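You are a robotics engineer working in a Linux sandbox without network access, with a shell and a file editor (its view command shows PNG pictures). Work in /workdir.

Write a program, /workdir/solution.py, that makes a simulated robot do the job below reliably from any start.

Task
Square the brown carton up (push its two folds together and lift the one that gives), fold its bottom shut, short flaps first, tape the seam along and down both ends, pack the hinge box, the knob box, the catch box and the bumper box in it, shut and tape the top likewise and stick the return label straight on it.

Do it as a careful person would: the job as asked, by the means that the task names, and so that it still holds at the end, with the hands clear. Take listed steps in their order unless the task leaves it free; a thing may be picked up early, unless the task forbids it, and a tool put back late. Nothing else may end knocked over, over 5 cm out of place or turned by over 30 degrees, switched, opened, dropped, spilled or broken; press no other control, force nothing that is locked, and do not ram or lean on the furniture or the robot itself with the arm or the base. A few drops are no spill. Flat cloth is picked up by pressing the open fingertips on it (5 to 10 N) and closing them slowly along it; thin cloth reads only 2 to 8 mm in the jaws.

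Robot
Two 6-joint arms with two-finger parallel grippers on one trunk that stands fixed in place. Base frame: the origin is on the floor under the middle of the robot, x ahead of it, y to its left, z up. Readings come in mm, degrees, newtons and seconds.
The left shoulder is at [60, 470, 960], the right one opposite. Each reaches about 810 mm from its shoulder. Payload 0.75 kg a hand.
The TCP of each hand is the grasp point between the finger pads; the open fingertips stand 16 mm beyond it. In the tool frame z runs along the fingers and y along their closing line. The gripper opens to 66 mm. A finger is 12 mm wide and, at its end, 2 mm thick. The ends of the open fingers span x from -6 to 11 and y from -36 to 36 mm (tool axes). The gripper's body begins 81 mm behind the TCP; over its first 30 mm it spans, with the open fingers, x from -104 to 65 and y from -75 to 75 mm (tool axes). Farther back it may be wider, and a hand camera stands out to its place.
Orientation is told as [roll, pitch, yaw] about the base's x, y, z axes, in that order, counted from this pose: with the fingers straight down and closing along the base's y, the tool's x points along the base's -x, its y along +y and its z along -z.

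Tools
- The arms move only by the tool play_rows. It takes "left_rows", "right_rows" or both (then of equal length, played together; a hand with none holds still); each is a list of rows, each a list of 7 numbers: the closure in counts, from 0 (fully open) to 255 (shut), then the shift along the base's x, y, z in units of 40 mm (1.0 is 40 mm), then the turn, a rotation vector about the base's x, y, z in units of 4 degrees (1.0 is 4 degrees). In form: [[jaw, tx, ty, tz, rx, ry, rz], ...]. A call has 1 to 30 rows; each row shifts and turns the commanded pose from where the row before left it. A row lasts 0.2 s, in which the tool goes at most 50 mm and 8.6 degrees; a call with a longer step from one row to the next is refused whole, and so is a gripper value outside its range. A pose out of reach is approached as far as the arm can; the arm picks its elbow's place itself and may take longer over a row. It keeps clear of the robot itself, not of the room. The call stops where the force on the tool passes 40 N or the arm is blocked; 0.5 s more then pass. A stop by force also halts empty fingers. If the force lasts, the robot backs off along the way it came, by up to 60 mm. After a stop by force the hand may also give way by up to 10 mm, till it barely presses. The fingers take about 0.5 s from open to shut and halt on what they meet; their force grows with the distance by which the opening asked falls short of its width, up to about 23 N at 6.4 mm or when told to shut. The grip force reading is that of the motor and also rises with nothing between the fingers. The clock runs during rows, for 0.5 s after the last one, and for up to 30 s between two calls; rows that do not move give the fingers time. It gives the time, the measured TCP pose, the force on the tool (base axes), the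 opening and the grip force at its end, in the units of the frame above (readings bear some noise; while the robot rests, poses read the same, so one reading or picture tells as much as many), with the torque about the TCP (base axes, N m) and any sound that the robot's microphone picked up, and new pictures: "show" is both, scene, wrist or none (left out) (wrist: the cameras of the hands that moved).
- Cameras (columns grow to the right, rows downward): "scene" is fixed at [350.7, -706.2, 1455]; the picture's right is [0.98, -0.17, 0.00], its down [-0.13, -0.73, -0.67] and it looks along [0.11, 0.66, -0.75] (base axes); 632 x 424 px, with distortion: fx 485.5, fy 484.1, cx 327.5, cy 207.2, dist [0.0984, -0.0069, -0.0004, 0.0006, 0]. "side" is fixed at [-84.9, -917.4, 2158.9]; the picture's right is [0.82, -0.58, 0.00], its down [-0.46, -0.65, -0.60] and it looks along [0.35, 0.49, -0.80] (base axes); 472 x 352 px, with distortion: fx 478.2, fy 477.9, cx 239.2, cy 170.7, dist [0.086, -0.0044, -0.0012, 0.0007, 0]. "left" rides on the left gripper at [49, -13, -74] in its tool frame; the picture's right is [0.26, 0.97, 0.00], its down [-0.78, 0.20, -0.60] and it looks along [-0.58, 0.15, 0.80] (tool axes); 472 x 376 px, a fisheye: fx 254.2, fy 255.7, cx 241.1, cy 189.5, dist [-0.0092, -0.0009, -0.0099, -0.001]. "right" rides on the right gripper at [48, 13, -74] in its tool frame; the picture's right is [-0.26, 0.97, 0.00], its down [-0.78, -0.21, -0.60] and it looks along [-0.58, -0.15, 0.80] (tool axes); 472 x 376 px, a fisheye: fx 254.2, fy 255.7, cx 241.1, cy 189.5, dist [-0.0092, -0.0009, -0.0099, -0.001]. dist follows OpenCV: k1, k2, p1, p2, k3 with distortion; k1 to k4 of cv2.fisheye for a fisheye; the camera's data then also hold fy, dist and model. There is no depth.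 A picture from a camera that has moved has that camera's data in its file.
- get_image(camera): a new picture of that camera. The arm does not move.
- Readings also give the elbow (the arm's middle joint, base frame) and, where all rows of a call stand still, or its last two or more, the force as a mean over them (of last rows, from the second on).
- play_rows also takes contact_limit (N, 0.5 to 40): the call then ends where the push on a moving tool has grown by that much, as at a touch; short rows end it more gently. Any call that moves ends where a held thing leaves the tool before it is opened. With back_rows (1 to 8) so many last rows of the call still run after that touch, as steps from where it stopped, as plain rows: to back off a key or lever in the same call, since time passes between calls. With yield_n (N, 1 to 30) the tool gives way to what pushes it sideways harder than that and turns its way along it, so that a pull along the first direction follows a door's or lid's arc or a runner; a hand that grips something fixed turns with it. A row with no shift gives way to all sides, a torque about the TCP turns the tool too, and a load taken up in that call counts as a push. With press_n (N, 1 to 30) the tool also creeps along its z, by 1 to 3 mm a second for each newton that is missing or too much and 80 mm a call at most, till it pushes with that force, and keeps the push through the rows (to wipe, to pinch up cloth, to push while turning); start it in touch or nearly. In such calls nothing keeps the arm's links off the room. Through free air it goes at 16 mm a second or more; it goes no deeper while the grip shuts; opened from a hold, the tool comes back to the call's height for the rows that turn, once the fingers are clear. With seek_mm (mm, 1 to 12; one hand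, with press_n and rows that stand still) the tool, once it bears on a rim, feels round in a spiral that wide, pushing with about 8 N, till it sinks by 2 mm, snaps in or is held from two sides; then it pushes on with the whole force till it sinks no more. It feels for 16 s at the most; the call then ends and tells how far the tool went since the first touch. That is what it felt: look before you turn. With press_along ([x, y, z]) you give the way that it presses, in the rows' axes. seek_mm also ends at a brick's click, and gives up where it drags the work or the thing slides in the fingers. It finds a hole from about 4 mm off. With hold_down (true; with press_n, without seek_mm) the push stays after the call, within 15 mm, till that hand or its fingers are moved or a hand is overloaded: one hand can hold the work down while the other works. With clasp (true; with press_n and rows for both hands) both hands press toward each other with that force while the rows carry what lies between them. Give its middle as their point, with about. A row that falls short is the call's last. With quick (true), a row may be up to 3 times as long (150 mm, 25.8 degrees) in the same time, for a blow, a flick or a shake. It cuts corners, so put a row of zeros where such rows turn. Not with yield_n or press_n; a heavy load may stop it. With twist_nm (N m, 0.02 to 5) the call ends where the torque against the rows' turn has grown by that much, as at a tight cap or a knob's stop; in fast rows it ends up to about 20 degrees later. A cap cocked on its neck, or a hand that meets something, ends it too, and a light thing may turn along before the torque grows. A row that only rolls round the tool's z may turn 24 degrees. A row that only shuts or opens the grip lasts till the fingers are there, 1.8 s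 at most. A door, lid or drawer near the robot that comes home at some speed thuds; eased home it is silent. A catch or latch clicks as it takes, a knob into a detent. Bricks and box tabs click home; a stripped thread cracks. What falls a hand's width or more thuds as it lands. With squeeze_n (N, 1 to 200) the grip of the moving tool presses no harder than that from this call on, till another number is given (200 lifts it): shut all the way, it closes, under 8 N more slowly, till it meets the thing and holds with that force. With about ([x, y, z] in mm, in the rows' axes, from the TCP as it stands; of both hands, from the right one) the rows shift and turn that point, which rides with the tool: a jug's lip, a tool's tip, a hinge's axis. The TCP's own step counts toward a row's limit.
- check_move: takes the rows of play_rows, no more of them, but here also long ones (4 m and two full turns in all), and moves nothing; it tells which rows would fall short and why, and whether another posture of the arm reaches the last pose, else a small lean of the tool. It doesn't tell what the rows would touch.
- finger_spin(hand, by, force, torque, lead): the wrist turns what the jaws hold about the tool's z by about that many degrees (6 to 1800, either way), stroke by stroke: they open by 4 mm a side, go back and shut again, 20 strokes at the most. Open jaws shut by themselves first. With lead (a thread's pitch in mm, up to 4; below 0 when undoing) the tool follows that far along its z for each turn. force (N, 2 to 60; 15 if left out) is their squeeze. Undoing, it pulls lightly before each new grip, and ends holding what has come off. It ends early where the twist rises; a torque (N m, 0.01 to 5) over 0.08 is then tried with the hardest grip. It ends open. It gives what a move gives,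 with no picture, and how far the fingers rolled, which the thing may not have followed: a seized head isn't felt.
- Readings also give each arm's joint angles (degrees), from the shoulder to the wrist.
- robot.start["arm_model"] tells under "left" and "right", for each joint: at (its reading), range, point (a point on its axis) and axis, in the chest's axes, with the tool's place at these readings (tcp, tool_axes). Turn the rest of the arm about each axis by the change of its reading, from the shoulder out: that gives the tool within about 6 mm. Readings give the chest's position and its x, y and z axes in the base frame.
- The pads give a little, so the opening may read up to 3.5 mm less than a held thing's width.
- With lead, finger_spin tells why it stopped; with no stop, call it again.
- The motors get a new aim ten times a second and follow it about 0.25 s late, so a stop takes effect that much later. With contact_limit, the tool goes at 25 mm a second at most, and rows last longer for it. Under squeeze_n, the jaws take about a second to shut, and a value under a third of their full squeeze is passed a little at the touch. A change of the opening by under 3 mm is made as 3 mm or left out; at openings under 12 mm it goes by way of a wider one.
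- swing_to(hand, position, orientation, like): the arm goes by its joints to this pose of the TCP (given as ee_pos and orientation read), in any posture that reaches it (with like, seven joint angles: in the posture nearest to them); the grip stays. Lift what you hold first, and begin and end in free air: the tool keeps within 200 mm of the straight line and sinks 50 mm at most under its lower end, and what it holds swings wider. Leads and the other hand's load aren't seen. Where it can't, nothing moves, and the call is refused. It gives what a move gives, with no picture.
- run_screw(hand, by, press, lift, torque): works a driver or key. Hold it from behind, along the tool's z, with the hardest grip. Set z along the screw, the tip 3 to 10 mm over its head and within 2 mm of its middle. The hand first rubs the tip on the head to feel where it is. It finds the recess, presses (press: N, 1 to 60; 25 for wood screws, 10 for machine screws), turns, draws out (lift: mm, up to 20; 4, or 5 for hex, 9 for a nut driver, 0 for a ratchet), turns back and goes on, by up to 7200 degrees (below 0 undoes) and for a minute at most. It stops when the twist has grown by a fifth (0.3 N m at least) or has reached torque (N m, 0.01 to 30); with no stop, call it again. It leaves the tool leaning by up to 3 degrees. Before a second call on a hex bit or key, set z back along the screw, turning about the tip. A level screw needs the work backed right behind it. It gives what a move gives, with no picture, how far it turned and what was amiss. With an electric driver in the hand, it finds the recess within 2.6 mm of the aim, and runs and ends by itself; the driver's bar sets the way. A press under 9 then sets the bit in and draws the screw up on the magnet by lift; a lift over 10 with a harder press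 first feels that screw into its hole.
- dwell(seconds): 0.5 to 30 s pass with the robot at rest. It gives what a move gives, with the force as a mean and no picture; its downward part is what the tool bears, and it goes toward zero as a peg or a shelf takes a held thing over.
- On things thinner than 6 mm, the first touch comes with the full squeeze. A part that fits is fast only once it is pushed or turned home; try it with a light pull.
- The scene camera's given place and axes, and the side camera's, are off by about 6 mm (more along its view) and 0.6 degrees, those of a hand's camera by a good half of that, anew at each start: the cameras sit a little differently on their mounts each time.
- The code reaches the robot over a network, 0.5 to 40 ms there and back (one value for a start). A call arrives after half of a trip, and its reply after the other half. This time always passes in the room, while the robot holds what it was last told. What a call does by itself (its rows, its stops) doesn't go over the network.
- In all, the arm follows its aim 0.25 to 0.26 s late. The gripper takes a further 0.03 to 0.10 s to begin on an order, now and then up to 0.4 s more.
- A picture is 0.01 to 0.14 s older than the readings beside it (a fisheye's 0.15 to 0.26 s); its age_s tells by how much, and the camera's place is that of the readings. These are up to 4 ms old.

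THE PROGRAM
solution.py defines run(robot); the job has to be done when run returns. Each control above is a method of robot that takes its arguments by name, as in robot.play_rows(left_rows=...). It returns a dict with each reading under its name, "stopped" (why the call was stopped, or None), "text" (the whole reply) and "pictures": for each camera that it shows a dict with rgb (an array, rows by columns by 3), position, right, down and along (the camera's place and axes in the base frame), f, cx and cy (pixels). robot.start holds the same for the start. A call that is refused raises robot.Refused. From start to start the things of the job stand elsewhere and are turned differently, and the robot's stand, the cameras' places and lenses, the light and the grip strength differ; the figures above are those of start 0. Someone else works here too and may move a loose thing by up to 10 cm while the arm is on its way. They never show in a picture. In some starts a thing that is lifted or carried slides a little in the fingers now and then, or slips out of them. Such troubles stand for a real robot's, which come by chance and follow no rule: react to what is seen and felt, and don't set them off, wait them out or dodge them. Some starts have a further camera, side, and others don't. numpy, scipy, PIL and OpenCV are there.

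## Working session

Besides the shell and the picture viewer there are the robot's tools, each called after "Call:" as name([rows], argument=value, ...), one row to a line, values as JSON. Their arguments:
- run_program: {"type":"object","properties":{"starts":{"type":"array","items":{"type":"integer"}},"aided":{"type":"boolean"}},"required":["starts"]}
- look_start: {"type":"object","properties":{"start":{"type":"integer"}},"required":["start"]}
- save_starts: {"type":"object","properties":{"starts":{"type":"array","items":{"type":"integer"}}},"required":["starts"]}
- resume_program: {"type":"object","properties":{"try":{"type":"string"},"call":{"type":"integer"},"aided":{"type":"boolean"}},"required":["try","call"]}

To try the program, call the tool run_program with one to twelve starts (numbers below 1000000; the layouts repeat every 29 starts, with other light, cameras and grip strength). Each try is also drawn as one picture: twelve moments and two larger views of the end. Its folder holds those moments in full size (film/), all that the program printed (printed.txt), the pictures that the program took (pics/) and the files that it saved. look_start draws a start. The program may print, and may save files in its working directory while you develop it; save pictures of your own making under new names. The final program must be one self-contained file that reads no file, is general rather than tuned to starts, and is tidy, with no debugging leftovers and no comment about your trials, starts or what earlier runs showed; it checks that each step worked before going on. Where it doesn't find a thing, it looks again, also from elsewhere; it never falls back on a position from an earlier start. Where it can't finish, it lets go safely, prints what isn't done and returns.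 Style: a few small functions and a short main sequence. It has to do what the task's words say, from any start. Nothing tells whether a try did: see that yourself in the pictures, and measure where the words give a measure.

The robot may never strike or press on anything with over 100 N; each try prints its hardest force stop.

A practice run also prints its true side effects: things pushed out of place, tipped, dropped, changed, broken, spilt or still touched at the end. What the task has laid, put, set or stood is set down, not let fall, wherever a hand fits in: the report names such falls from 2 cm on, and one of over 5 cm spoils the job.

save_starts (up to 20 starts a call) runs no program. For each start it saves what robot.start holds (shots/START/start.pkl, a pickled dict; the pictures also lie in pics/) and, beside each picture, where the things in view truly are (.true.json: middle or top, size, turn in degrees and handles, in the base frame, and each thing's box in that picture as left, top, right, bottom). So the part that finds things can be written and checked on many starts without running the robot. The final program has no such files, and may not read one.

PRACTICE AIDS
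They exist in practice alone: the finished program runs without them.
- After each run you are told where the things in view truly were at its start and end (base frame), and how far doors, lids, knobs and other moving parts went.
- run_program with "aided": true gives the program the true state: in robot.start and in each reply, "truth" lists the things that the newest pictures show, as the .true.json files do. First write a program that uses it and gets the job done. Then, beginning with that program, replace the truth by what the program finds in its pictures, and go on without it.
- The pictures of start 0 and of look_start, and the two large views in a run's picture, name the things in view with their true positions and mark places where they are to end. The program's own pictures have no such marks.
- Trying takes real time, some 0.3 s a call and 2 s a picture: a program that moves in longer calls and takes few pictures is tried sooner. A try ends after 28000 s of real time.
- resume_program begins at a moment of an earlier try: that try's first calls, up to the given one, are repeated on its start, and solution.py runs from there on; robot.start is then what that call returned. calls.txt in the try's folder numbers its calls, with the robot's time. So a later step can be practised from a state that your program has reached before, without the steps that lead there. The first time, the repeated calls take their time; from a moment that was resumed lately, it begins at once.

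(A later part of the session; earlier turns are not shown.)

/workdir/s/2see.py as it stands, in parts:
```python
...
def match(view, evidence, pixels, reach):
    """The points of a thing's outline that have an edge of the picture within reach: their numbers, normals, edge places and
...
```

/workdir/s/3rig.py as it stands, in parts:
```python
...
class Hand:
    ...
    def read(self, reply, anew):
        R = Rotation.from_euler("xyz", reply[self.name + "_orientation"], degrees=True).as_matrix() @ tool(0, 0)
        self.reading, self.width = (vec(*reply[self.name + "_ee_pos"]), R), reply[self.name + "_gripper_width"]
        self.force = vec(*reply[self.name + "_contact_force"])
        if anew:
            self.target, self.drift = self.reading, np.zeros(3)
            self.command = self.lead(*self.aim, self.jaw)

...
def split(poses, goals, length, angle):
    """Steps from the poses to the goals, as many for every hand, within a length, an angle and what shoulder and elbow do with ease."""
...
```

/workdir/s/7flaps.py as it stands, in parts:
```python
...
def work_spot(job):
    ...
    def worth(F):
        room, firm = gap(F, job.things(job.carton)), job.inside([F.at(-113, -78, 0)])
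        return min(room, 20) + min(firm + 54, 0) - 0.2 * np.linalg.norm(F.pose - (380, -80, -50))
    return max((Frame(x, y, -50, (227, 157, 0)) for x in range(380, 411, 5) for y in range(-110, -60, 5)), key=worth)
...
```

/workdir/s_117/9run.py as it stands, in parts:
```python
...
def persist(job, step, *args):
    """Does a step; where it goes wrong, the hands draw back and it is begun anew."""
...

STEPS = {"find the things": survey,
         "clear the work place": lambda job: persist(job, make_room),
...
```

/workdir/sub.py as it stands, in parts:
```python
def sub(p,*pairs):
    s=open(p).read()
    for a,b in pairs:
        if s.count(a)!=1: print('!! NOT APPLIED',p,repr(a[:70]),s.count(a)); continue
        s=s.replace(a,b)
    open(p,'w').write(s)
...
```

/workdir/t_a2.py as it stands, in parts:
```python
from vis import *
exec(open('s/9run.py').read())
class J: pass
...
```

```bash
cd /workdir && cat s/8tape.py
```

```text
# ---------------------------------------------------------------- taping

def gun_grasp(gun, twist=0.0, tilt=8.0):
    """The right hand on the tape gun's handle, the same way round on the gun whichever side is up. The usual grasp is shallow:
    the hand ends up on the gun's other side when that swings down, and the hold is then deep."""
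    return gun.at(-90, -17 * gun.side, 34 + 9 * gun.side), tool(gun.yaw, tilt, twist + 90 - 90 * gun.side)


def best_gun_grasp(job):
    worth = lambda twist, tilt: merit(job.right, gun_grasp(job.gun, twist, tilt), [job.carton]) - 0.3 * abs(twist) - 0.2 * abs(tilt - 8)
    return gun_grasp(job.gun, *max(((twist, tilt) for twist in range(-24, 25, 8) for tilt in (-22, -7, 8, 23)), key=lambda way: worth(*way)))


def gun_axes(F, pitch):
    """The gun's axes when it hangs along the seam, with its handle leaning ahead by pitch."""
    return turn(F.v, pitch) @ np.column_stack([-UP, -F.u, F.v])


def see_held_gun(job):
    """Notes how the gun sits in the fingers now: the roller's place and the gun's axes, in the tool's axes."""
    (view,), (p, R), held = job.look("right"), job.right.pose, job.held

    def shifted(slide, across, swing, pitch):
        G = held[1] @ spun(vec(0, swing, pitch))
        return G @ (held[0] @ held[1] + (slide, 0, across)), G
    fit = Fit(lambda *by: p + (shifted(*by)[0] + HANDLE @ shifted(*by)[1].T) @ R.T, np.zeros(4), (15, 15, 8, 6),
              [view], [view.shows(["blue"])], (50, 40, 30, 20, 14, 8, 8, 5, 5))
    job.held = shifted(*fit.values)
    say('   held', fm(fit.values, 1), '%.2f/%d' % (fit.share, fit.agreed), fm(job.held[0] @ job.held[1]), 'a%.0f' % np.degrees(np.arctan2(*job.held[1][::2, 0])))
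    if not sure(fit, 0.5, 22):
        raise Failed("the tape gun is not seen in the fingers")


def hang_gun(job):
    """Low over the free part of the table, eases the grip for a moment, so that the gun hangs straight down."""
    hand = job.right
    R = tool(job.carton.yaw + 90, np.interp(job.reply["right_grasp_force"], (23, 33), (48, 52)))
    job.settle({hand: flight(hand, (vec(470, -520, 1050), R), 285)}, 120, 30)
    job.grip(hand, SHUT, rest=12, squeeze_n=6)
    job.grip(hand, SHUT, rest=5, squeeze_n=200)
    G = R.T @ gun_axes(job.carton, 0)
    job.held = G @ (245, -33.3, 3), G


def take_gun(job):
    hand = job.right
    job.gun = find_gun(hover(job, hand, best_gun_grasp(job), job.carton.size[2] + 70), job.gun) or search(job, find_gun)
    pose = best_gun_grasp(job)
    job.fly({hand: within_reach(hand.name, *raised(pose, 50))}, 100)
    job.move({hand: pose}, speed=80)
    job.grip(hand, SHUT)
    if not holding(hand, 22):
        job.grip(hand, OPEN)
        raise Failed("the fingers missed the tape gun")
    job.move({hand: [within_reach(hand.name, pose[0] + by, pose[1]) for by in (120 * UP + 30 * job.gun.u, 265 * UP + 50 * job.gun.u)]}, speed=120)
    hang_gun(job)


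def rolling(job, s, z, pitch, ahead=0.0, down=0.0, w=0.0):
    """The right hand's way point that has the roller at s and z from the middle of the carton's top, and presses it ahead and down."""
    F, (offset, axes) = job.carton, job.held
    G, roller, force = gun_axes(F, pitch), F.at(s, w + 0.7 * down, F.size[2] + z), ahead * F.u - down * UP
    R = G @ axes.T
    p = roller - R @ offset
    torque = np.cross(roller - p, force) + np.cross(G @ (125, 22, 0), 3.5 * UP)
    return pushing("right", (p, turn(F.v, 0.004 * torque @ F.v) @ R), force + 3.5 * UP, torque)


def bracing(F, s, w, z, jaw, force=0.0, twist=45):
    """The left fingers on the carton's top. The hand turns out of the gun's way by twist, or by as much of it as the arm can."""
    at = lambda less, z: at_tip(F.at(s - 2 * less * (w > 0), w, F.size[2] + z), tool(F.yaw - twist + less, 50), jaw)
    less = max(range(0, 16, 3), key=lambda less: min(slack("left", *at(less, 5)), slack("left", *at(less, 50)), 9))
    return pushing("left", at(less, z), -force * UP)


def roll(job, *points, speed=45):
    """Moves the roller through the points, and tells whether tape was heard to unroll. Halfway down a wall it may part."""
    heard = job.move({job.right: [rolling(job, *point) for point in points]}, speed, 25, rest=1)
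    gun_look(job, fm(points[-1]) + " " + heard.replace(", ", "") + " rd " + fm(roller(job)))
    if "snap" in heard and all(point[1] >= -30 for point in points):
        raise Failed("the tape broke")
    return "rip" in heard


def tack(job, s, z, to, pitch, forces, w):
    """Rolls a short way on an end wall, harder each time, till the tape takes. Gives that force."""
    for force in forces:
        if roll(job, (s, z, pitch, np.sign(force)), (s, z, pitch, force, 0, w), (s, to, pitch, force, 0, w)):
            return force
    raise Failed("the tape does not stick")


def roller(job):
    """Where the roller is, from the middle of the carton's top."""
    p, R = job.right.pose
    return job.carton.of(p + R @ job.held[0]) - job.carton.size[2] * UP


def steer(job, s, z, pitch):
    """Brings the roller to a place in free air, and trims the arm till it is there."""
    F = job.carton
    for _ in range(3):
        roll(job, (s, z, pitch))
        off = roller(job) - (s, 0, z)
        if abs(off).max() < 4:
            return
        job.right.trim(F.at(*np.clip(off, -12, 12)) - F.c)


def mount_top(job):
    """Lifts the roller from the left wall over the edge, and sets it down on the seam. If it sinks, the carton has slid ahead."""
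    for _ in range(3):
        roll(job, (-126, -4, -10, 0.5), (-126, 26, -5))
        see_held_gun(job)
        steer(job, -105, 23, 2)
        roll(job, (-105, 14, 5, 0, 9, -1))
        if roller(job)[2] > 4:
            return
        job.carton = job.carton.moved(18, 0)
    raise Failed("the roller does not get over the carton's edge")


def tape_up(job, firm):
    """Brings the gun round to the left wall, starts the tape there and rolls it up to the edge."""
    F, hand, high = job.carton, job.right, RIM + FLAP - job.carton.size[2]
    round_the_end = [(-60, high + 10, 0, 0, 0, -190), (-165, high, -5, 0, 0, -130), (-160, high - 20, -10), (-145, -20, -12), (-145, -50, -12)]
    job.move({hand: [rolling(job, *point) for point in round_the_end]}, 130, 25, rest=2)
    see_held_gun(job)
    steer(job, -145, -50, -12)
    w = (0, 4, -4, 0)[job.attempt] + (4 if high else -5) + 9 - 5 * firm
    force = tack(job, -126, -50, -38, -12, (6.5, 8, 9.5), w) + 1
    roll(job, (-126, -24, -12, force, 0, w))
    lifted = F.of(hand.pose[0] + gun_axes(F, -12) @ job.held[1].T @ job.held[0])[2] - F.size[2] + 24
    roll(job, (-126, -8 - lifted, -12, force, 0, w))


def tape_down(job, firm):
    """Swings the gun round the right edge, and rolls down that wall."""
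    pitch = max((73, 70, 67, 64), key=lambda pitch: min(slack("right", *rolling(job, 142, -44, pitch)), 2))
    z, force, w = -11 - 5 * firm - job.attempt, -6.3 - 0.7 * firm, max(12 - 16 * firm, 4)
    roll(job, (110, 14, 12, 0.3, 8, -4), (126, 13, 15, 0.3, 3, -2), (142, 10, 20), (144, 0, 50))
    see_held_gun(job)
    steer(job, 138, z, pitch)
    force = tack(job, 126, z, z - 12, pitch, (force, force - 2, force - 4), w)
    roll(job, (126, -51, pitch, force, 0.7, w))
    roll(job, (142, -44, pitch))


def lay_tape(job):
    """While the left hand holds the flaps down, the gun rolls up the left wall, along the seam and down the right wall.
    The less firm the grip, the farther the gun gives way in the fingers."""
    F, left, firm = job.carton, job.left, np.interp(job.reply["right_grasp_force"], (21, 31), (0, 1))
    job.fly({left: bracing(F, 60, 0, 70, OPEN, 0, 30)}, F.size[2] + 60)
    job.move({left: [bracing(F, 60, 0, 30, OPEN, 3, 35), bracing(F, 60, 0, 5, OPEN, 12)]}, speed=60)
    tape_up(job, firm)
    mount_top(job)
    F = job.carton
    roll(job, (-66, 14, 6, 0.3, 9, -2))
    job.move({left: [bracing(F, 60, 0, 22, OPEN), bracing(F, 40, 70, 25, SHUT, 0, 55), bracing(F, 0, 58, 20, SHUT, 0, 55)]}, speed=80)
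    job.move({left: bracing(F, 0, 58, 5, SHUT, 15, 55)}, speed=50)
    if not roll(job, (90, 14, 10, 0.3, 9, -4), speed=60):
        raise Failed("the tape does not follow the seam")
    tape_down(job, firm)


def leave_carton(job):
    """Takes the gun away, which parts the tape, and then the hand that holds the carton."""
    s = roller(job)[0]
    way = [(155, -30, 52), (185, 30, 20), (185, 40, 0, 0, 0, -100)] if s > 118 else [(s - 10, 45, 0), (s - 10, 45, 0, 0, 0, -150)]
    job.move({job.right: [rolling(job, *point) for point in way]}, 70, 25)
    job.settle({job.left: within_reach("left", *raised(job.left.pose, 50))})


def put_gun(job):
    """Sets the gun's nose on the table where it was, and lays the handle down; a little turned, if the wrist needs that."""
    hand, steps = job.right, ((75, 48, 70), (68, 70, 40), (62, 68, 0), (50, 56, 0), (35, 42, 0), (20, 28, 0), (8, 16, 0), (0, 10, 0))
    laying = lambda F: [(F.at(135 - 240 * cos(angle), -17, 43 + 240 * sin(angle) - 37 * sin(angle) ** 2 + clear), tool(F.yaw, tilt))
                        for angle, tilt, clear in steps]
    places = [Frame(*(job.gun_rest.pose + (0, 0, by)), job.gun_rest.size) for by in (0, 9, -9, 18, -18)]
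    place = max(places, key=lambda F: min(ease("right", laying(F)), 9))
    hang_gun(job)
    job.settle({hand: laying(place)[:2]}, 120, 25)
    job.move({hand: laying(place)[2:]}, 90, 25)
    job.grip(hand, OPEN)
    job.shift(hand, 90 * UP)
    job.gun, place.side = place, 1


def tape_marks(view, F, places):
    """How much more orange than the card beside it the picture is at each place (s, z), on both sides of the carton's middle line."""
    level = np.log(cv2.GaussianBlur(view.rgb, (0, 0), 1) + 4)
    pixels = view.pixels(np.array([[F.at(s, w, F.size[2] + z) for w in (-58, -46, -5, 5, 46, 58)] for s, z in places]))
    tone = sample(level[..., 0] - level[..., 2], pixels)
    return tone[:, 2:4].min(1) - np.median(tone[:, [0, 1, 4, 5]])


def taped(job):
    """Whether tape is seen along the seam and down both ends."""
    F, ends = job.carton, dict(zip(job.hands, (-1, 1)))
    job.fly({h: (*gaze(F.at(100 * end, 0, F.size[2]), 270, -50 if end < 0 else 90, 48), OPEN) for h, end in ends.items()}, F.size[2] + 50)
    views = job.look("left", "right", *job.fixed)
    job.carton = F = find_upright(views, F, F.size[2], SHUT_TOP) or F
    seam = np.max([tape_marks(view, F, [(s, 0) for s in range(-100, 101, 20)]) for view in views], axis=0)
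    legs = [tape_marks(view, F, [(end * 113.5, -z) for z in (12, 20, 28, 36)]) for view, end in zip(views, (-1, 1))]
    say('   tape', ' | '.join(fm(100 * m) for m in (seam, *legs)))
    return min(*seam, *np.ravel(legs)) > 0.12


def tape(job, top):
    shut(job, top)
    if min(job.carton.flaps[:2]) > 75 and taped(job):
        return
    F = job.carton
    job.park(job.left)
    persist(job, take_gun)
    try:
        see_held_gun(job)
        job.fly({job.left: watching(job, job.left, top + 76)}, top + 116)
        seen = find_upright(job.look("left", *job.fixed), F, top, F.flaps) or F
        if np.linalg.norm(seen.pose - F.pose) > 15:
            job.carton = seen
            raise Failed("the carton has moved")
        try:
            lay_tape(job)
        finally:
            leave_carton(job)
    finally:
        if holding(job.right, 24):
            put_gun(job)
    if not taped(job):
        raise Failed("the tape is not seen all along the seam and down both ends")
```

```bash
cd /workdir && python3 - <<'E'
from sub import *
sub('s/7flaps.py', ("F.pose - (380, -80, -50)", "F.pose - (380, -85, -50)"))
sub('s/9run.py', ('"find the things": survey,', '"find the things": lambda job: persist(job, survey),'))
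E
cat > tidy.py <<'E'
import glob, re, sys, ast
src = ''.join(open(f).read() for f in sorted(glob.glob('s/[0-9]*.py')))
lines = [l for l in src.split('\n') if not re.match(r'\s*(tell|say|gun_look|inbox|label_tell)\(', l)]
out = '\n'.join(lines)
ast.parse(out)
open(sys.argv[1] if sys.argv[1:] else 'tidy_out.py', 'w').write(out)
E
python3 tidy.py && wc tidy_out.py && python3 -m pyflakes tidy_out.py 2>&1 | head; ./mk.sh e/full.py; rm -rf s_118; cp -r s s_118; nproc
```

```text
 1641 11197 80116 tidy_out.py
python3.13: No module named pyflakes
2
```

Call:
run_program(starts=[27,28,29,34,35,25,40,41,42,43,44,45], aided=true)

```text
start 27: the program ran to its end; ended at 1328 s after 729 calls; force stops 1, the hardest at 53 N; side effects: none; picture: runs/118_start27/film.png
truly, at the start (base frame, mm): brown carton middle [456.0, -51.0, 742.0], turned -80.0 degrees; hinge box middle [383.0, 134.0, 755.0], turned 113.0 degrees; brown carton inside top [412.0, -59.0, 818.0], turned -80.0 degrees; knob box middle [572.0, 221.0, 760.0], turned -78.0 degrees; catch box middle [533.0, 123.0, 754.0], turned -151.0 degrees; bumper box middle [485.0, 248.0, 752.0], turned -98.0 degrees; return label middle [668.0, 186.0, 815.0], turned -90.0 degrees; brown carton back bottom flap middle [393.0, -214.0, 751.0], turned to 0.0 degrees (shut 90.0, open 0.0); brown carton front bottom flap middle [368.0, -66.0, 742.0], turned to 0.0 degrees (shut 90.0, open 0.0); brown carton left bottom flap middle [366.0, -31.0, 748.0], turned to 0.0 degrees (shut 90.0, open 0.0); brown carton right bottom flap middle [403.0, -248.0, 744.0], turned to -0.0 degrees (shut 90.0, open 0.0); brown carton back wall middle [481.0, -199.0, 751.0], turned to 178.0 degrees (shut 90.0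, open 0.0); brown carton left wall middle [450.0, -17.0, 748.0], turned to 2.0 degrees (shut 90.0, open 0.0); brown carton right wall middle [487.0, -234.0, 744.0], turned to 2.0 degrees (shut 90.0, open 0.0); label feeder middle [694.0, 186.0, 777.0], turned -90.0 degrees; brown carton back top flap middle [569.0, -184.0, 751.0], turned to 0.0 degrees (shut 90.0, open 0.0)
truly, at the end (base frame, mm): brown carton middle [457.0, -131.0, 792.0], turned -47.0 degrees; return label middle [433.0, -160.0, 845.0], turned -137.0 degrees; brown carton back top flap middle [372.0, -210.0, 843.0], turned to 89.9 degrees (shut 90.0, open 0.0); brown carton right top flap middle [450.0, -238.0, 839.0], turned to 90.6 degrees (shut 90.0, open 0.0); brown carton back wall middle [344.0, -235.0, 792.0], turned to 90.2 degrees (shut 90.0, open 0.0); brown carton right wall middle [476.0, -266.0, 792.0], turned to 89.8 degrees (shut 90.0, open 0.0); brown carton front top flap middle [429.0, -157.0, 843.0], turned to 90.3 degrees (shut 90.0, open 0.0); brown carton left top flap middle [351.0, -129.0, 839.0], turned to 90.1 degrees (shut 90.0, open 0.0); blue tape gun middle [511.0, -452.0, 769.0], turned -16.0 degrees; brown carton left wall middle [325.0, -101.0, 792.0], turned to 89.8 degrees (shut 90.0, open 0.0)
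truly, parts that move: brown carton back bottom flap turns from 90 (shut) to 0 (open) degrees: 0 at the start, -12 to 90.8 on the way, 90 at the end; brown carton front bottom flap turns from 90 (shut) to 0 (open) degrees: 0 at the start, -0.1 to 90.8 on the way, 90 at the end; brown carton left bottom flap turns from 90 (shut) to 0 (open) degrees: 0 at the start, 0 to 159.8 on the way, 89.8 at the end; brown carton right bottom flap turns from 90 (shut) to 0 (open) degrees: -0 at the start, -0 to 160.9 on the way, 89.7 at the end; brown carton back wall turns from 90 (shut) to 0 (open) degrees: 178 at the start, 45 to 178 on the way, 90.2 at the end; brown carton left wall turns from 90 (shut) to 0 (open) degrees: 2 at the start, 2 to 135 on the way, 89.8 at the end; brown carton right wall turns from 90 (shut) to 0 (open) degrees: 2 at the start, 2 to 135 on the way, 89.8 at the end; brown carton back top flap turns from 90 (shut) to 0 (open) degrees: 0 at the start, -0.5 to 90.4 on the way, 89.9 at the end
Trying again: a move was stopped: stopped in row 4 (left hand): the force on the tool passed its limit at 53 N (the readings are from after the stop); the commanded pose is now the measured one.
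Trying again: the tape is not seen all along the seam and down both ends.
Trying again: a move was stopped: stopped in row 10 (right hand): the held thing left the tool; the commanded pose is now the measured one.
The carton is packed, taped and labelled.

start 28: the program ran to its end; ended at 1024 s after 557 calls; force stops 4, the hardest at 50 N; side effects: none; picture: runs/118_start28/film.png
truly, at the start (base frame, mm): brown carton middle [465.0, -239.0, 742.0], turned -86.0 degrees; hinge box middle [407.0, -44.0, 755.0], turned 63.0 degrees; brown carton inside top [420.0, -242.0, 818.0], turned -86.0 degrees; knob box middle [358.0, 110.0, 760.0], turned -159.0 degrees; catch box middle [516.0, -46.0, 754.0], turned -79.0 degrees; bumper box middle [503.0, 102.0, 752.0], turned 158.0 degrees; return label middle [608.0, 89.0, 815.0], turned -73.0 degrees; brown carton back wall middle [476.0, -388.0, 751.0], turned to 178.0 degrees (shut 90.0, open 0.0); brown carton back bottom flap middle [387.0, -395.0, 751.0], turned to 0.0 degrees (shut 90.0, open 0.0); brown carton back top flap middle [564.0, -382.0, 751.0], turned to 0.0 degrees (shut 90.0, open 0.0); brown carton front bottom flap middle [376.0, -245.0, 742.0], turned to 0.0 degrees (shut 90.0, open 0.0); brown carton left wall middle [462.0, -204.0, 748.0], turned to 2.0 degrees (shut 90.0, open 0.0); brown carton left bottom flap middle [378.0, -210.0, 748.0], turned to 0.0 degrees (shut 90.0, open 0.0); brown carton front top flap middle [553.0, -232.0, 742.0], turned to 0.0 degrees (shut 90.0, open 0.0); blue tape gun middle [565.0, -587.0, 769.0], turned 21.0 degrees; brown carton left top flap middle [547.0, -198.0, 748.0], turned to 0.0 degrees (shut 90.0, open 0.0)
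truly, at the end (base frame, mm): brown carton middle [478.0, -5.0, 792.0], turned -41.0 degrees; hinge box middle [412.0, -17.0, 762.0], turned -133.0 degrees; knob box middle [456.0, -62.0, 766.0], turned -132.0 degrees; bumper box middle [513.0, -94.0, 759.0], turned -125.0 degrees; return label middle [608.0, 90.0, 815.0], turned -73.0 degrees; brown carton back top flap middle [375.0, -118.0, 881.0], turned to 1.4 degrees (shut 90.0, open 0.0); brown carton back wall middle [375.0, -118.0, 792.0], turned to 89.1 degrees (shut 90.0, open 0.0); brown carton left top flap middle [369.0, -12.0, 851.0], turned to 72.4 degrees (shut 90.0, open 0.0); brown carton right top flap middle [482.0, -110.0, 840.0], turned to 88.6 degrees (shut 90.0, open 0.0); brown carton front top flap middle [479.0, -4.0, 881.0], turned to -1.1 degrees (shut 90.0, open 0.0); brown carton left wall middle [342.0, 12.0, 792.0], turned to 90.9 degrees (shut 90.0, open 0.0); brown carton right wall middle [510.0, -136.0, 792.0], turned to 90.9 degrees (shut 90.0, open 0.0); blue tape gun middle [564.0, -592.0, 769.0], turned 20.0 degrees; brown carton right bottom flap middle [482.0, -110.0, 745.0], turned to 89.7 degrees (shut 90.0, open 0.0); label feeder middle [633.0, 97.0, 777.0], turned -73.0 degrees
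truly, parts that move: brown carton back wall turns from 90 (shut) to 0 (open) degrees: 178 at the start, 45 to 178 on the way, 89.1 at the end; brown carton back bottom flap turns from 90 (shut) to 0 (open) degrees: 0 at the start, -11.6 to 91 on the way, 89.9 at the end; brown carton back top flap turns from 90 (shut) to 0 (open) degrees: 0 at the start, -3.4 to 14.9 on the way, 1.4 at the end; brown carton front bottom flap turns from 90 (shut) to 0 (open) degrees: 0 at the start, -4.4 to 90.9 on the way, 90.2 at the end; brown carton left wall turns from 90 (shut) to 0 (open) degrees: 2 at the start, 2 to 135 on the way, 90.9 at the end; brown carton left bottom flap turns from 90 (shut) to 0 (open) degrees: 0 at the start, 0 to 160.9 on the way, 89.7 at the end; brown carton front top flap turns from 90 (shut) to 0 (open) degrees: 0 at the start, -86.4 to 13.3 on the way, -1.1 at the end; brown carton left top flap turns from 90 (shut) to 0 (open) degrees: 0 at the start, 0 to 120.7 on the way, 72.4 at the end
Trying again: a move was stopped: stopped in row 7 (right hand): the force on the tool passed its limit at 50 N (the readings are from after the stop); the commanded pose is now the measured one.
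Trying again: a move was stopped: stopped in row 7 (right hand): the force on the tool passed its limit at 50 N (the readings are from after the stop); the commanded pose is now the measured one.
Trying again: a move was stopped: stopped in row 8 (right hand): the force on the tool passed its limit at 45 N (the readings are from after the stop); the commanded pose is now the measured one.
Gave up because a move was stopped: stopped in row 7 (right hand): the force on the tool passed its limit at 43 N (the readings are from after the stop); the commanded pose is now the measured one. Not done: shut and tape the top, stick the label on.

start 29: the program ran to its end; ended at 1046 s after 566 calls; force stops 0; side effects: none; picture: runs/118_start29/film.png
truly, at the start (base frame, mm): brown carton middle [426.0, -142.0, 742.0], turned -74.0 degrees; hinge box middle [485.0, 105.0, 755.0], turned 172.0 degrees; brown carton inside top [384.0, -154.0, 818.0], turned -74.0 degrees; knob box middle [460.0, 200.0, 760.0], turned -112.0 degrees; catch box middle [572.0, -20.0, 754.0], turned 88.0 degrees; bumper box middle [546.0, 325.0, 752.0], turned -33.0 degrees; return label middle [665.0, 201.0, 815.0], turned -70.0 degrees; brown carton left bottom flap middle [335.0, -132.0, 748.0], turned to 0.0 degrees (shut 90.0, open 0.0); brown carton front bottom flap middle [341.0, -167.0, 742.0], turned to 0.0 degrees (shut 90.0, open 0.0); brown carton left wall middle [417.0, -108.0, 748.0], turned to 2.0 degrees (shut 90.0, open 0.0); brown carton back bottom flap middle [383.0, -310.0, 751.0], turned to 0.0 degrees (shut 90.0, open 0.0); brown carton left top flap middle [498.0, -84.0, 748.0], turned to 0.0 degrees (shut 90.0, open 0.0); brown carton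 front top flap middle [512.0, -117.0, 742.0], turned to 0.0 degrees (shut 90.0, open 0.0); brown carton back wall middle [468.0, -286.0, 751.0], turned to 178.0 degrees (shut 90.0, open 0.0); brown carton right bottom flap middle [396.0, -343.0, 744.0], turned to -0.0 degrees (shut 90.0, open 0.0); brown carton right wall middle [478.0, -320.0, 744.0], turned to 2.0 degrees (shut 90.0, open 0.0)
truly, at the end (base frame, mm): brown carton middle [461.0, -138.0, 792.0], turned -49.0 degrees; return label middle [439.0, -167.0, 845.0], turned -138.0 degrees; brown carton back top flap middle [378.0, -218.0, 843.0], turned to 89.8 degrees (shut 90.0, open 0.0); brown carton right top flap middle [453.0, -247.0, 839.0], turned to 90.1 degrees (shut 90.0, open 0.0); brown carton back wall middle [349.0, -243.0, 792.0], turned to 92.5 degrees (shut 90.0, open 0.0); brown carton right wall middle [479.0, -275.0, 792.0], turned to 87.5 degrees (shut 90.0, open 0.0); brown carton front top flap middle [433.0, -163.0, 843.0], turned to 90.3 degrees (shut 90.0, open 0.0); brown carton left top flap middle [358.0, -134.0, 839.0], turned to 90.0 degrees (shut 90.0, open 0.0); brown carton left wall middle [332.0, -106.0, 792.0], turned to 87.5 degrees (shut 90.0, open 0.0); blue tape gun middle [580.0, -458.0, 769.0], turned 29.0 degrees; label feeder middle [689.0, 210.0, 777.0], turned -71.0 degrees
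truly, parts that move: brown carton left bottom flap turns from 90 (shut) to 0 (open) degrees: 0 at the start, 0 to 158.6 on the way, 89.7 at the end; brown carton front bottom flap turns from 90 (shut) to 0 (open) degrees: 0 at the start, -1.5 to 90.6 on the way, 90 at the end; brown carton left wall turns from 90 (shut) to 0 (open) degrees: 2 at the start, 2 to 135 on the way, 87.5 at the end; brown carton back bottom flap turns from 90 (shut) to 0 (open) degrees: 0 at the start, -8.3 to 90.7 on the way, 90 at the end; brown carton left top flap turns from 90 (shut) to 0 (open) degrees: 0 at the start, 0 to 146.8 on the way, 90 at the end; brown carton front top flap turns from 90 (shut) to 0 (open) degrees: 0 at the start, -86.3 to 90.3 on the way, 90.3 at the end; brown carton back wall turns from 90 (shut) to 0 (open) degrees: 178 at the start, 45 to 178 on the way, 92.5 at the end; brown carton right bottom flap turns from 90 (shut) to 0 (open) degrees: -0 at the start, -0 to 159 on the way, 89.7 at the end
The carton is packed, taped and labelled.

start 34: the program ran to its end; ended at 1154 s after 614 calls; force stops 0; side effects: none; picture: runs/118_start34/film.png
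truly, at the start (base frame, mm): brown carton middle [434.0, -287.0, 742.0], turned -83.0 degrees; hinge box middle [326.0, -13.0, 755.0], turned 159.0 degrees; brown carton inside top [390.0, -292.0, 818.0], turned -83.0 degrees; knob box middle [405.0, 160.0, 760.0], turned 106.0 degrees; catch box middle [443.0, -32.0, 754.0], turned 75.0 degrees; bumper box middle [586.0, -101.0, 752.0], turned 124.0 degrees; return label middle [535.0, 50.0, 815.0], turned -90.0 degrees; brown carton left bottom flap middle [346.0, -261.0, 748.0], turned to 0.0 degrees (shut 90.0, open 0.0); brown carton front bottom flap middle [346.0, -297.0, 742.0], turned to 0.0 degrees (shut 90.0, open 0.0); brown carton left wall middle [430.0, -252.0, 748.0], turned to 2.0 degrees (shut 90.0, open 0.0); brown carton back bottom flap middle [363.0, -446.0, 751.0], turned to 0.0 degrees (shut 90.0, open 0.0); brown carton left top flap middle [515.0, -242.0, 748.0], turned to 0.0 degrees (shut 90.0, open 0.0); brown carton back wall middle [452.0, -435.0, 751.0], turned to 178.0 degrees (shut 90.0, open 0.0); brown carton front top flap middle [522.0, -276.0, 742.0], turned to 0.0 degrees (shut 90.0, open 0.0); brown carton right bottom flap middle [371.0, -480.0, 744.0], turned to -0.0 degrees (shut 90.0, open 0.0); brown carton right wall middle [456.0, -471.0, 744.0], turned to 2.0 degrees (shut 90.0, open 0.0)
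truly, at the end (base frame, mm): brown carton middle [460.0, -149.0, 792.0], turned -50.0 degrees; return label middle [438.0, -179.0, 845.0], turned -139.0 degrees; brown carton back top flap middle [376.0, -228.0, 843.0], turned to 90.0 degrees (shut 90.0, open 0.0); brown carton right top flap middle [450.0, -258.0, 839.0], turned to 90.1 degrees (shut 90.0, open 0.0); brown carton back wall middle [347.0, -252.0, 792.0], turned to 92.5 degrees (shut 90.0, open 0.0); brown carton right wall middle [476.0, -286.0, 792.0], turned to 87.5 degrees (shut 90.0, open 0.0); brown carton front top flap middle [431.0, -173.0, 843.0], turned to 90.3 degrees (shut 90.0, open 0.0); brown carton left top flap middle [357.0, -143.0, 839.0], turned to 90.0 degrees (shut 90.0, open 0.0); brown carton left wall middle [331.0, -115.0, 792.0], turned to 87.5 degrees (shut 90.0, open 0.0); label feeder middle [562.0, 50.0, 777.0], turned -90.0 degrees; blue tape gun middle [487.0, -679.0, 769.0], turned 8.0 degrees
truly, parts that move: brown carton left bottom flap turns from 90 (shut) to 0 (open) degrees: 0 at the start, -1.1 to 159.4 on the way, 89.7 at the end; brown carton front bottom flap turns from 90 (shut) to 0 (open) degrees: 0 at the start, -0.2 to 90.7 on the way, 90 at the end; brown carton left wall turns from 90 (shut) to 0 (open) degrees: 2 at the start, 2 to 135 on the way, 87.5 at the end; brown carton back bottom flap turns from 90 (shut) to 0 (open) degrees: 0 at the start, -12 to 90.8 on the way, 90 at the end; brown carton left top flap turns from 90 (shut) to 0 (open) degrees: 0 at the start, 0 to 146.4 on the way, 90 at the end; brown carton back wall turns from 90 (shut) to 0 (open) degrees: 178 at the start, 45 to 178 on the way, 92.5 at the end; brown carton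 front top flap turns from 90 (shut) to 0 (open) degrees: 0 at the start, -90.9 to 90.3 on the way, 90.3 at the end; brown carton right bottom flap turns from 90 (shut) to 0 (open) degrees: -0 at the start, -1.2 to 163 on the way, 89.7 at the end
The carton is packed, taped and labelled.

start 35: the program ran to its end; ended at 1074 s after 588 calls; force stops 0; side effects: none; picture: runs/118_start35/film.png
truly, at the start (base frame, mm): brown carton middle [493.0, -78.0, 742.0], turned -79.0 degrees; hinge box middle [391.0, 192.0, 755.0], turned 93.0 degrees; brown carton inside top [450.0, -86.0, 818.0], turned -79.0 degrees; knob box middle [530.0, 343.0, 760.0], turned -116.0 degrees; catch box middle [477.0, 127.0, 754.0], turned 36.0 degrees; bumper box middle [597.0, 144.0, 752.0], turned -108.0 degrees; return label middle [637.0, 261.0, 815.0], turned -75.0 degrees; brown carton left bottom flap middle [404.0, -59.0, 748.0], turned to 0.0 degrees (shut 90.0, open 0.0); brown carton front bottom flap middle [406.0, -94.0, 742.0], turned to 0.0 degrees (shut 90.0, open 0.0); brown carton back bottom flap middle [434.0, -242.0, 751.0], turned to 0.0 degrees (shut 90.0, open 0.0); brown carton left wall middle [487.0, -43.0, 748.0], turned to 2.0 degrees (shut 90.0, open 0.0); brown carton right bottom flap middle [444.0, -275.0, 744.0], turned to -0.0 degrees (shut 90.0, open 0.0); brown carton back wall middle [521.0, -225.0, 751.0], turned to 178.0 degrees (shut 90.0, open 0.0); brown carton right wall middle [528.0, -260.0, 744.0], turned to 2.0 degrees (shut 90.0, open 0.0); brown carton left top flap middle [570.0, -28.0, 748.0], turned to 0.0 degrees (shut 90.0, open 0.0); brown carton front top flap middle [581.0, -61.0, 742.0], turned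 to 0.0 degrees (shut 90.0, open 0.0)
truly, at the end (base frame, mm): brown carton middle [457.0, -136.0, 792.0], turned -50.0 degrees; return label middle [426.0, -163.0, 845.0], turned -138.0 degrees; brown carton back top flap middle [373.0, -215.0, 843.0], turned to 90.0 degrees (shut 90.0, open 0.0); brown carton right top flap middle [447.0, -245.0, 839.0], turned to 90.0 degrees (shut 90.0, open 0.0); brown carton back wall middle [344.0, -240.0, 792.0], turned to 92.5 degrees (shut 90.0, open 0.0); brown carton right wall middle [473.0, -273.0, 792.0], turned to 87.5 degrees (shut 90.0, open 0.0); brown carton front top flap middle [428.0, -161.0, 843.0], turned to 90.3 degrees (shut 90.0, open 0.0); brown carton left top flap middle [354.0, -131.0, 839.0], turned to 90.0 degrees (shut 90.0, open 0.0); brown carton left wall middle [328.0, -103.0, 792.0], turned to 87.5 degrees (shut 90.0, open 0.0); blue tape gun middle [604.0, -465.0, 769.0], turned 37.0 degrees; label feeder middle [663.0, 268.0, 777.0], turned -75.0 degrees
truly, parts that move: brown carton left bottom flap turns from 90 (shut) to 0 (open) degrees: 0 at the start, 0 to 158.4 on the way, 89.7 at the end; brown carton front bottom flap turns from 90 (shut) to 0 (open) degrees: 0 at the start, -1.5 to 90.6 on the way, 90 at the end; brown carton back bottom flap turns from 90 (shut) to 0 (open) degrees: 0 at the start, -9.6 to 90.6 on the way, 90 at the end; brown carton left wall turns from 90 (shut) to 0 (open) degrees: 2 at the start, 2 to 132.4 on the way, 87.5 at the end; brown carton right bottom flap turns from 90 (shut) to 0 (open) degrees: -0 at the start, -0 to 158.8 on the way, 89.7 at the end; brown carton back wall turns from 90 (shut) to 0 (open) degrees: 178 at the start, 47.6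 to 178 on the way, 92.5 at the end; brown carton right wall turns from 90 (shut) to 0 (open) degrees: 2 at the start, 2 to 87.7 on the way, 87.5 at the end; brown carton left top flap turns from 90 (shut) to 0 (open) degrees: 0 at the start, 0 to 146.1 on the way, 90 at the end
The carton is packed, taped and labelled.

start 25: the program ran to its end; ended at 1084 s after 603 calls; force stops 1, the hardest at 40 N; side effects: none; picture: runs/118_start25/film.png
truly, at the start (base frame, mm): hinge box middle [416.0, 255.0, 755.0], turned 137.0 degrees; brown carton inside top [489.0, -163.0, 818.0], turned -103.0 degrees; knob box middle [375.0, 108.0, 760.0], turned -165.0 degrees; catch box middle [350.0, -179.0, 754.0], turned -101.0 degrees; bumper box middle [386.0, 3.0, 752.0], turned 175.0 degrees; return label middle [592.0, 64.0, 815.0], turned -119.0 degrees; label feeder middle [614.0, 51.0, 777.0], turned -119.0 degrees; brown carton back bottom flap middle [411.0, -299.0, 751.0], turned to 0.0 degrees (shut 90.0, open 0.0); brown carton right bottom flap middle [407.0, -334.0, 744.0], turned to -0.0 degrees (shut 90.0, open 0.0); brown carton front bottom flap middle [446.0, -153.0, 742.0], turned to 0.0 degrees (shut 90.0, open 0.0); brown carton left bottom flap middle [458.0, -120.0, 748.0], turned to 0.0 degrees (shut 90.0, open 0.0); brown carton back wall middle [498.0, -319.0, 751.0], turned to 178.0 degrees (shut 90.0, open 0.0); brown carton right wall middle [490.0, -354.0, 744.0], turned to 2.0 degrees (shut 90.0, open 0.0); brown carton left wall middle [541.0, -139.0, 748.0], turned to 2.0 degrees (shut 90.0, open 0.0); brown carton back top flap middle [584.0, -340.0, 751.0], turned to 0.0 degrees (shut 90.0, open 0.0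); brown carton right top flap middle [572.0, -373.0, 744.0], turned to -0.0 degrees (shut 90.0, open 0.0)
truly, at the end (base frame, mm): brown carton middle [461.0, -133.0, 792.0], turned -49.0 degrees; return label middle [441.0, -165.0, 845.0], turned -138.0 degrees; brown carton back top flap middle [378.0, -214.0, 843.0], turned to 89.9 degrees (shut 90.0, open 0.0); brown carton right top flap middle [453.0, -243.0, 838.0], turned to 91.2 degrees (shut 90.0, open 0.0); brown carton back wall middle [350.0, -239.0, 792.0], turned to 92.5 degrees (shut 90.0, open 0.0); brown carton right wall middle [479.0, -270.0, 792.0], turned to 87.5 degrees (shut 90.0, open 0.0); brown carton front top flap middle [432.0, -158.0, 843.0], turned to 90.3 degrees (shut 90.0, open 0.0); brown carton left top flap middle [358.0, -130.0, 839.0], turned to 90.0 degrees (shut 90.0, open 0.0); brown carton left wall middle [332.0, -102.0, 792.0], turned to 87.5 degrees (shut 90.0, open 0.0); blue tape gun middle [543.0, -584.0, 769.0], turned 32.0 degrees; label feeder middle [614.0, 51.0, 777.0], turned -119.0 degrees
truly, parts that move: brown carton back bottom flap turns from 90 (shut) to 0 (open) degrees: 0 at the start, -10.8 to 90.9 on the way, 90 at the end; brown carton right bottom flap turns from 90 (shut) to 0 (open) degrees: -0 at the start, -0 to 159.9 on the way, 89.7 at the end; brown carton front bottom flap turns from 90 (shut) to 0 (open) degrees: 0 at the start, -1.4 to 90.8 on the way, 90 at the end; brown carton left bottom flap turns from 90 (shut) to 0 (open) degrees: 0 at the start, 0 to 158.3 on the way, 89.9 at the end; brown carton back wall turns from 90 (shut) to 0 (open) degrees: 178 at the start, 46.5 to 178 on the way, 92.5 at the end; brown carton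 right wall turns from 90 (shut) to 0 (open) degrees: 2 at the start, 2 to 133.5 on the way, 87.5 at the end; brown carton left wall turns from 90 (shut) to 0 (open) degrees: 2 at the start, 2 to 133.5 on the way, 87.5 at the end; brown carton back top flap turns from 90 (shut) to 0 (open) degrees: 0 at the start, -2 to 90.4 on the way, 89.9 at the end
Trying again: a move was stopped: stopped in row 5 (right hand): the held thing left the tool; the commanded pose is now the measured one.
The carton is packed, taped and labelled.

start 40: the program ran to its end; ended at 1024 s after 569 calls; force stops 0; side effects: none; picture: runs/118_start40/film.png
truly, at the start (base frame, mm): hinge box middle [353.0, 87.0, 755.0], turned -10.0 degrees; brown carton inside top [466.0, -172.0, 818.0], turned -96.0 degrees; knob box middle [451.0, 185.0, 760.0], turned 151.0 degrees; catch box middle [472.0, 20.0, 754.0], turned -93.0 degrees; bumper box middle [323.0, -9.0, 752.0], turned 85.0 degrees; return label middle [581.0, 141.0, 815.0], turned -68.0 degrees; brown carton back bottom flap middle [405.0, -316.0, 751.0], turned to 0.0 degrees (shut 90.0, open 0.0); brown carton front bottom flap middle [422.0, -167.0, 742.0], turned to 0.0 degrees (shut 90.0, open 0.0); brown carton back wall middle [494.0, -326.0, 751.0], turned to 178.0 degrees (shut 90.0, open 0.0); brown carton left bottom flap middle [430.0, -132.0, 748.0], turned to 0.0 degrees (shut 90.0, open 0.0); brown carton right bottom flap middle [405.0, -351.0, 744.0], turned to -0.0 degrees (shut 90.0, open 0.0); brown carton left wall middle [515.0, -142.0, 748.0], turned to 2.0 degrees (shut 90.0, open 0.0); brown carton right wall middle [490.0, -361.0, 744.0], turned to 2.0 degrees (shut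 90.0, open 0.0); brown carton back top flap middle [582.0, -336.0, 751.0], turned to 0.0 degrees (shut 90.0, open 0.0); brown carton front top flap middle [599.0, -187.0, 742.0], turned to 0.0 degrees (shut 90.0, open 0.0); brown carton left top flap middle [599.0, -151.0, 748.0], turned to 0.0 degrees (shut 90.0, open 0.0)
truly, at the end (base frame, mm): brown carton middle [459.0, -140.0, 792.0], turned -49.0 degrees; return label middle [432.0, -167.0, 845.0], turned -137.0 degrees; brown carton back top flap middle [376.0, -220.0, 843.0], turned to 89.9 degrees (shut 90.0, open 0.0); brown carton right top flap middle [450.0, -249.0, 839.0], turned to 90.0 degrees (shut 90.0, open 0.0); brown carton back wall middle [347.0, -245.0, 792.0], turned to 92.5 degrees (shut 90.0, open 0.0); brown carton right wall middle [477.0, -277.0, 792.0], turned to 87.5 degrees (shut 90.0, open 0.0); brown carton front top flap middle [431.0, -165.0, 843.0], turned to 90.3 degrees (shut 90.0, open 0.0); brown carton left top flap middle [356.0, -135.0, 839.0], turned to 90.0 degrees (shut 90.0, open 0.0); brown carton back bottom flap middle [376.0, -220.0, 742.0], turned to 90.0 degrees (shut 90.0, open 0.0); brown carton left wall middle [330.0, -108.0, 792.0], turned to 87.5 degrees (shut 90.0, open 0.0); blue tape gun middle [492.0, -576.0, 769.0], turned 11.0 degrees; label feeder middle [605.0, 151.0, 777.0], turned -68.0 degrees
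truly, parts that move: brown carton back bottom flap turns from 90 (shut) to 0 (open) degrees: 0 at the start, -11.5 to 90.7 on the way, 90 at the end; brown carton front bottom flap turns from 90 (shut) to 0 (open) degrees: 0 at the start, -1.4 to 90.7 on the way, 90 at the end; brown carton back wall turns from 90 (shut) to 0 (open) degrees: 178 at the start, 47.8 to 178 on the way, 92.5 at the end; brown carton left bottom flap turns from 90 (shut) to 0 (open) degrees: 0 at the start, 0 to 160.5 on the way, 89.7 at the end; brown carton right bottom flap turns from 90 (shut) to 0 (open) degrees: -0 at the start, -0.5 to 161.3 on the way, 89.7 at the end; brown carton left wall turns from 90 (shut) to 0 (open) degrees: 2 at the start, 2 to 132.2 on the way, 87.5 at the end; brown carton right wall turns from 90 (shut) to 0 (open) degrees: 2 at the start, 2 to 132.2 on the way, 87.5 at the end; brown carton back top flap turns from 90 (shut) to 0 (open) degrees: 0 at the start, -2.1 to 90.4 on the way, 89.9 at the end
The carton is packed, taped and labelled.

start 41: the program ran to its end; ended at 1018 s after 556 calls; force stops 0; side effects: none; picture: runs/118_start41/film.png
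truly, at the start (base frame, mm): brown carton middle [483.0, -152.0, 742.0], turned -108.0 degrees; hinge box middle [479.0, 29.0, 755.0], turned 161.0 degrees; brown carton inside top [440.0, -138.0, 818.0], turned -108.0 degrees; knob box middle [361.0, 195.0, 760.0], turned -60.0 degrees; catch box middle [299.0, -64.0, 754.0], turned 93.0 degrees; bumper box middle [453.0, 179.0, 752.0], turned 60.0 degrees; return label middle [629.0, 140.0, 815.0], turned -104.0 degrees; brown carton back bottom flap middle [353.0, -268.0, 751.0], turned to 0.0 degrees (shut 90.0, open 0.0); brown carton front bottom flap middle [398.0, -125.0, 742.0], turned to 0.0 degrees (shut 90.0, open 0.0); brown carton left bottom flap middle [413.0, -93.0, 748.0], turned to 0.0 degrees (shut 90.0, open 0.0); brown carton back wall middle [437.0, -295.0, 751.0], turned to 178.0 degrees (shut 90.0, open 0.0); brown carton right bottom flap middle [346.0, -302.0, 744.0], turned to -0.0 degrees (shut 90.0, open 0.0); brown carton left wall middle [494.0, -118.0, 748.0], turned to 2.0 degrees (shut 90.0, open 0.0); brown carton right wall middle [427.0, -328.0, 744.0], turned to 2.0 degrees (shut 90.0, open 0.0); brown carton back top flap middle [522.0, -322.0, 751.0], turned to 0.0 degrees (shut 90.0, open 0.0); brown carton front top flap middle [568.0, -179.0, 742.0], turned to 0.0 degrees (shut 90.0, open 0.0)
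truly, at the end (base frame, mm): brown carton middle [452.0, -141.0, 792.0], turned -49.0 degrees; return label middle [430.0, -169.0, 845.0], turned -137.0 degrees; brown carton back top flap middle [370.0, -221.0, 843.0], turned to 89.8 degrees (shut 90.0, open 0.0); brown carton right top flap middle [444.0, -250.0, 839.0], turned to 90.2 degrees (shut 90.0, open 0.0); brown carton back wall middle [341.0, -247.0, 792.0], turned to 92.5 degrees (shut 90.0, open 0.0); brown carton right wall middle [470.0, -278.0, 792.0], turned to 87.5 degrees (shut 90.0, open 0.0); brown carton front top flap middle [424.0, -166.0, 843.0], turned to 90.3 degrees (shut 90.0, open 0.0); brown carton left top flap middle [349.0, -137.0, 839.0], turned to 90.0 degrees (shut 90.0, open 0.0); blue tape gun middle [502.0, -541.0, 769.0], turned 31.0 degrees; brown carton left wall middle [323.0, -109.0, 792.0], turned to 87.5 degrees (shut 90.0, open 0.0); label feeder middle [654.0, 134.0, 777.0], turned -104.0 degrees
truly, parts that move: brown carton back bottom flap turns from 90 (shut) to 0 (open) degrees: 0 at the start, -10.4 to 90.6 on the way, 90 at the end; brown carton front bottom flap turns from 90 (shut) to 0 (open) degrees: 0 at the start, -1.5 to 90.6 on the way, 90 at the end; brown carton left bottom flap turns from 90 (shut) to 0 (open) degrees: 0 at the start, 0 to 159.5 on the way, 89.7 at the end; brown carton back wall turns from 90 (shut) to 0 (open) degrees: 178 at the start, 47.5 to 178 on the way, 92.5 at the end; brown carton right bottom flap turns from 90 (shut) to 0 (open) degrees: -0 at the start, -0.3 to 159.8 on the way, 89.7 at the end; brown carton left wall turns from 90 (shut) to 0 (open) degrees: 2 at the start, 2 to 132.5 on the way, 87.5 at the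 end; brown carton right wall turns from 90 (shut) to 0 (open) degrees: 2 at the start, 2 to 132.5 on the way, 87.5 at the end; brown carton back top flap turns from 90 (shut) to 0 (open) degrees: 0 at the start, -1.6 to 90.3 on the way, 89.8 at the end
The carton is packed, taped and labelled.

start 42: the program ran to its end; ended at 1115 s after 615 calls; force stops 0; side effects: none; picture: runs/118_start42/film.png
truly, at the start (base frame, mm): hinge box middle [498.0, 28.0, 755.0], turned -95.0 degrees; brown carton inside top [473.0, -222.0, 818.0], turned -89.0 degrees; knob box middle [372.0, 156.0, 760.0], turned 122.0 degrees; catch box middle [396.0, 14.0, 754.0], turned 169.0 degrees; bumper box middle [597.0, 49.0, 752.0], turned -164.0 degrees; return label middle [544.0, 188.0, 815.0], turned -112.0 degrees; brown carton left bottom flap middle [432.0, -187.0, 748.0], turned to 0.0 degrees (shut 90.0, open 0.0); brown carton front bottom flap middle [429.0, -223.0, 742.0], turned to 0.0 degrees (shut 90.0, open 0.0); brown carton left wall middle [517.0, -185.0, 748.0], turned to 2.0 degrees (shut 90.0, open 0.0); brown carton back bottom flap middle [432.0, -372.0, 751.0], turned to 0.0 degrees (shut 90.0, open 0.0); brown carton right bottom flap middle [437.0, -407.0, 744.0], turned to -0.0 degrees (shut 90.0, open 0.0); brown carton left top flap middle [602.0, -184.0, 748.0], turned to 0.0 degrees (shut 90.0, open 0.0); brown carton back wall middle [521.0, -370.0, 751.0], turned to 178.0 degrees (shut 90.0, open 0.0); brown carton front top flap middle [607.0, -219.0, 742.0], turned to 0.0 degrees (shut 90.0, open 0.0); label feeder middle [569.0, 178.0, 777.0], turned -112.0 degrees; brown carton right wall middle [522.0, -406.0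, 744.0], turned to 2.0 degrees (shut 90.0, open 0.0)
truly, at the end (base frame, mm): brown carton middle [453.0, -138.0, 792.0], turned -49.0 degrees; return label middle [429.0, -170.0, 845.0], turned -137.0 degrees; brown carton back top flap middle [370.0, -219.0, 843.0], turned to 89.9 degrees (shut 90.0, open 0.0); brown carton right top flap middle [444.0, -248.0, 839.0], turned to 90.0 degrees (shut 90.0, open 0.0); brown carton back wall middle [341.0, -244.0, 792.0], turned to 92.5 degrees (shut 90.0, open 0.0); brown carton right wall middle [470.0, -276.0, 792.0], turned to 87.5 degrees (shut 90.0, open 0.0); brown carton front top flap middle [424.0, -163.0, 843.0], turned to 90.3 degrees (shut 90.0, open 0.0); brown carton left top flap middle [350.0, -134.0, 839.0], turned to 90.0 degrees (shut 90.0, open 0.0); blue tape gun middle [496.0, -558.0, 769.0], turned 5.0 degrees; brown carton left wall middle [323.0, -107.0, 792.0], turned to 87.5 degrees (shut 90.0, open 0.0); label feeder middle [569.0, 178.0, 777.0], turned -112.0 degrees
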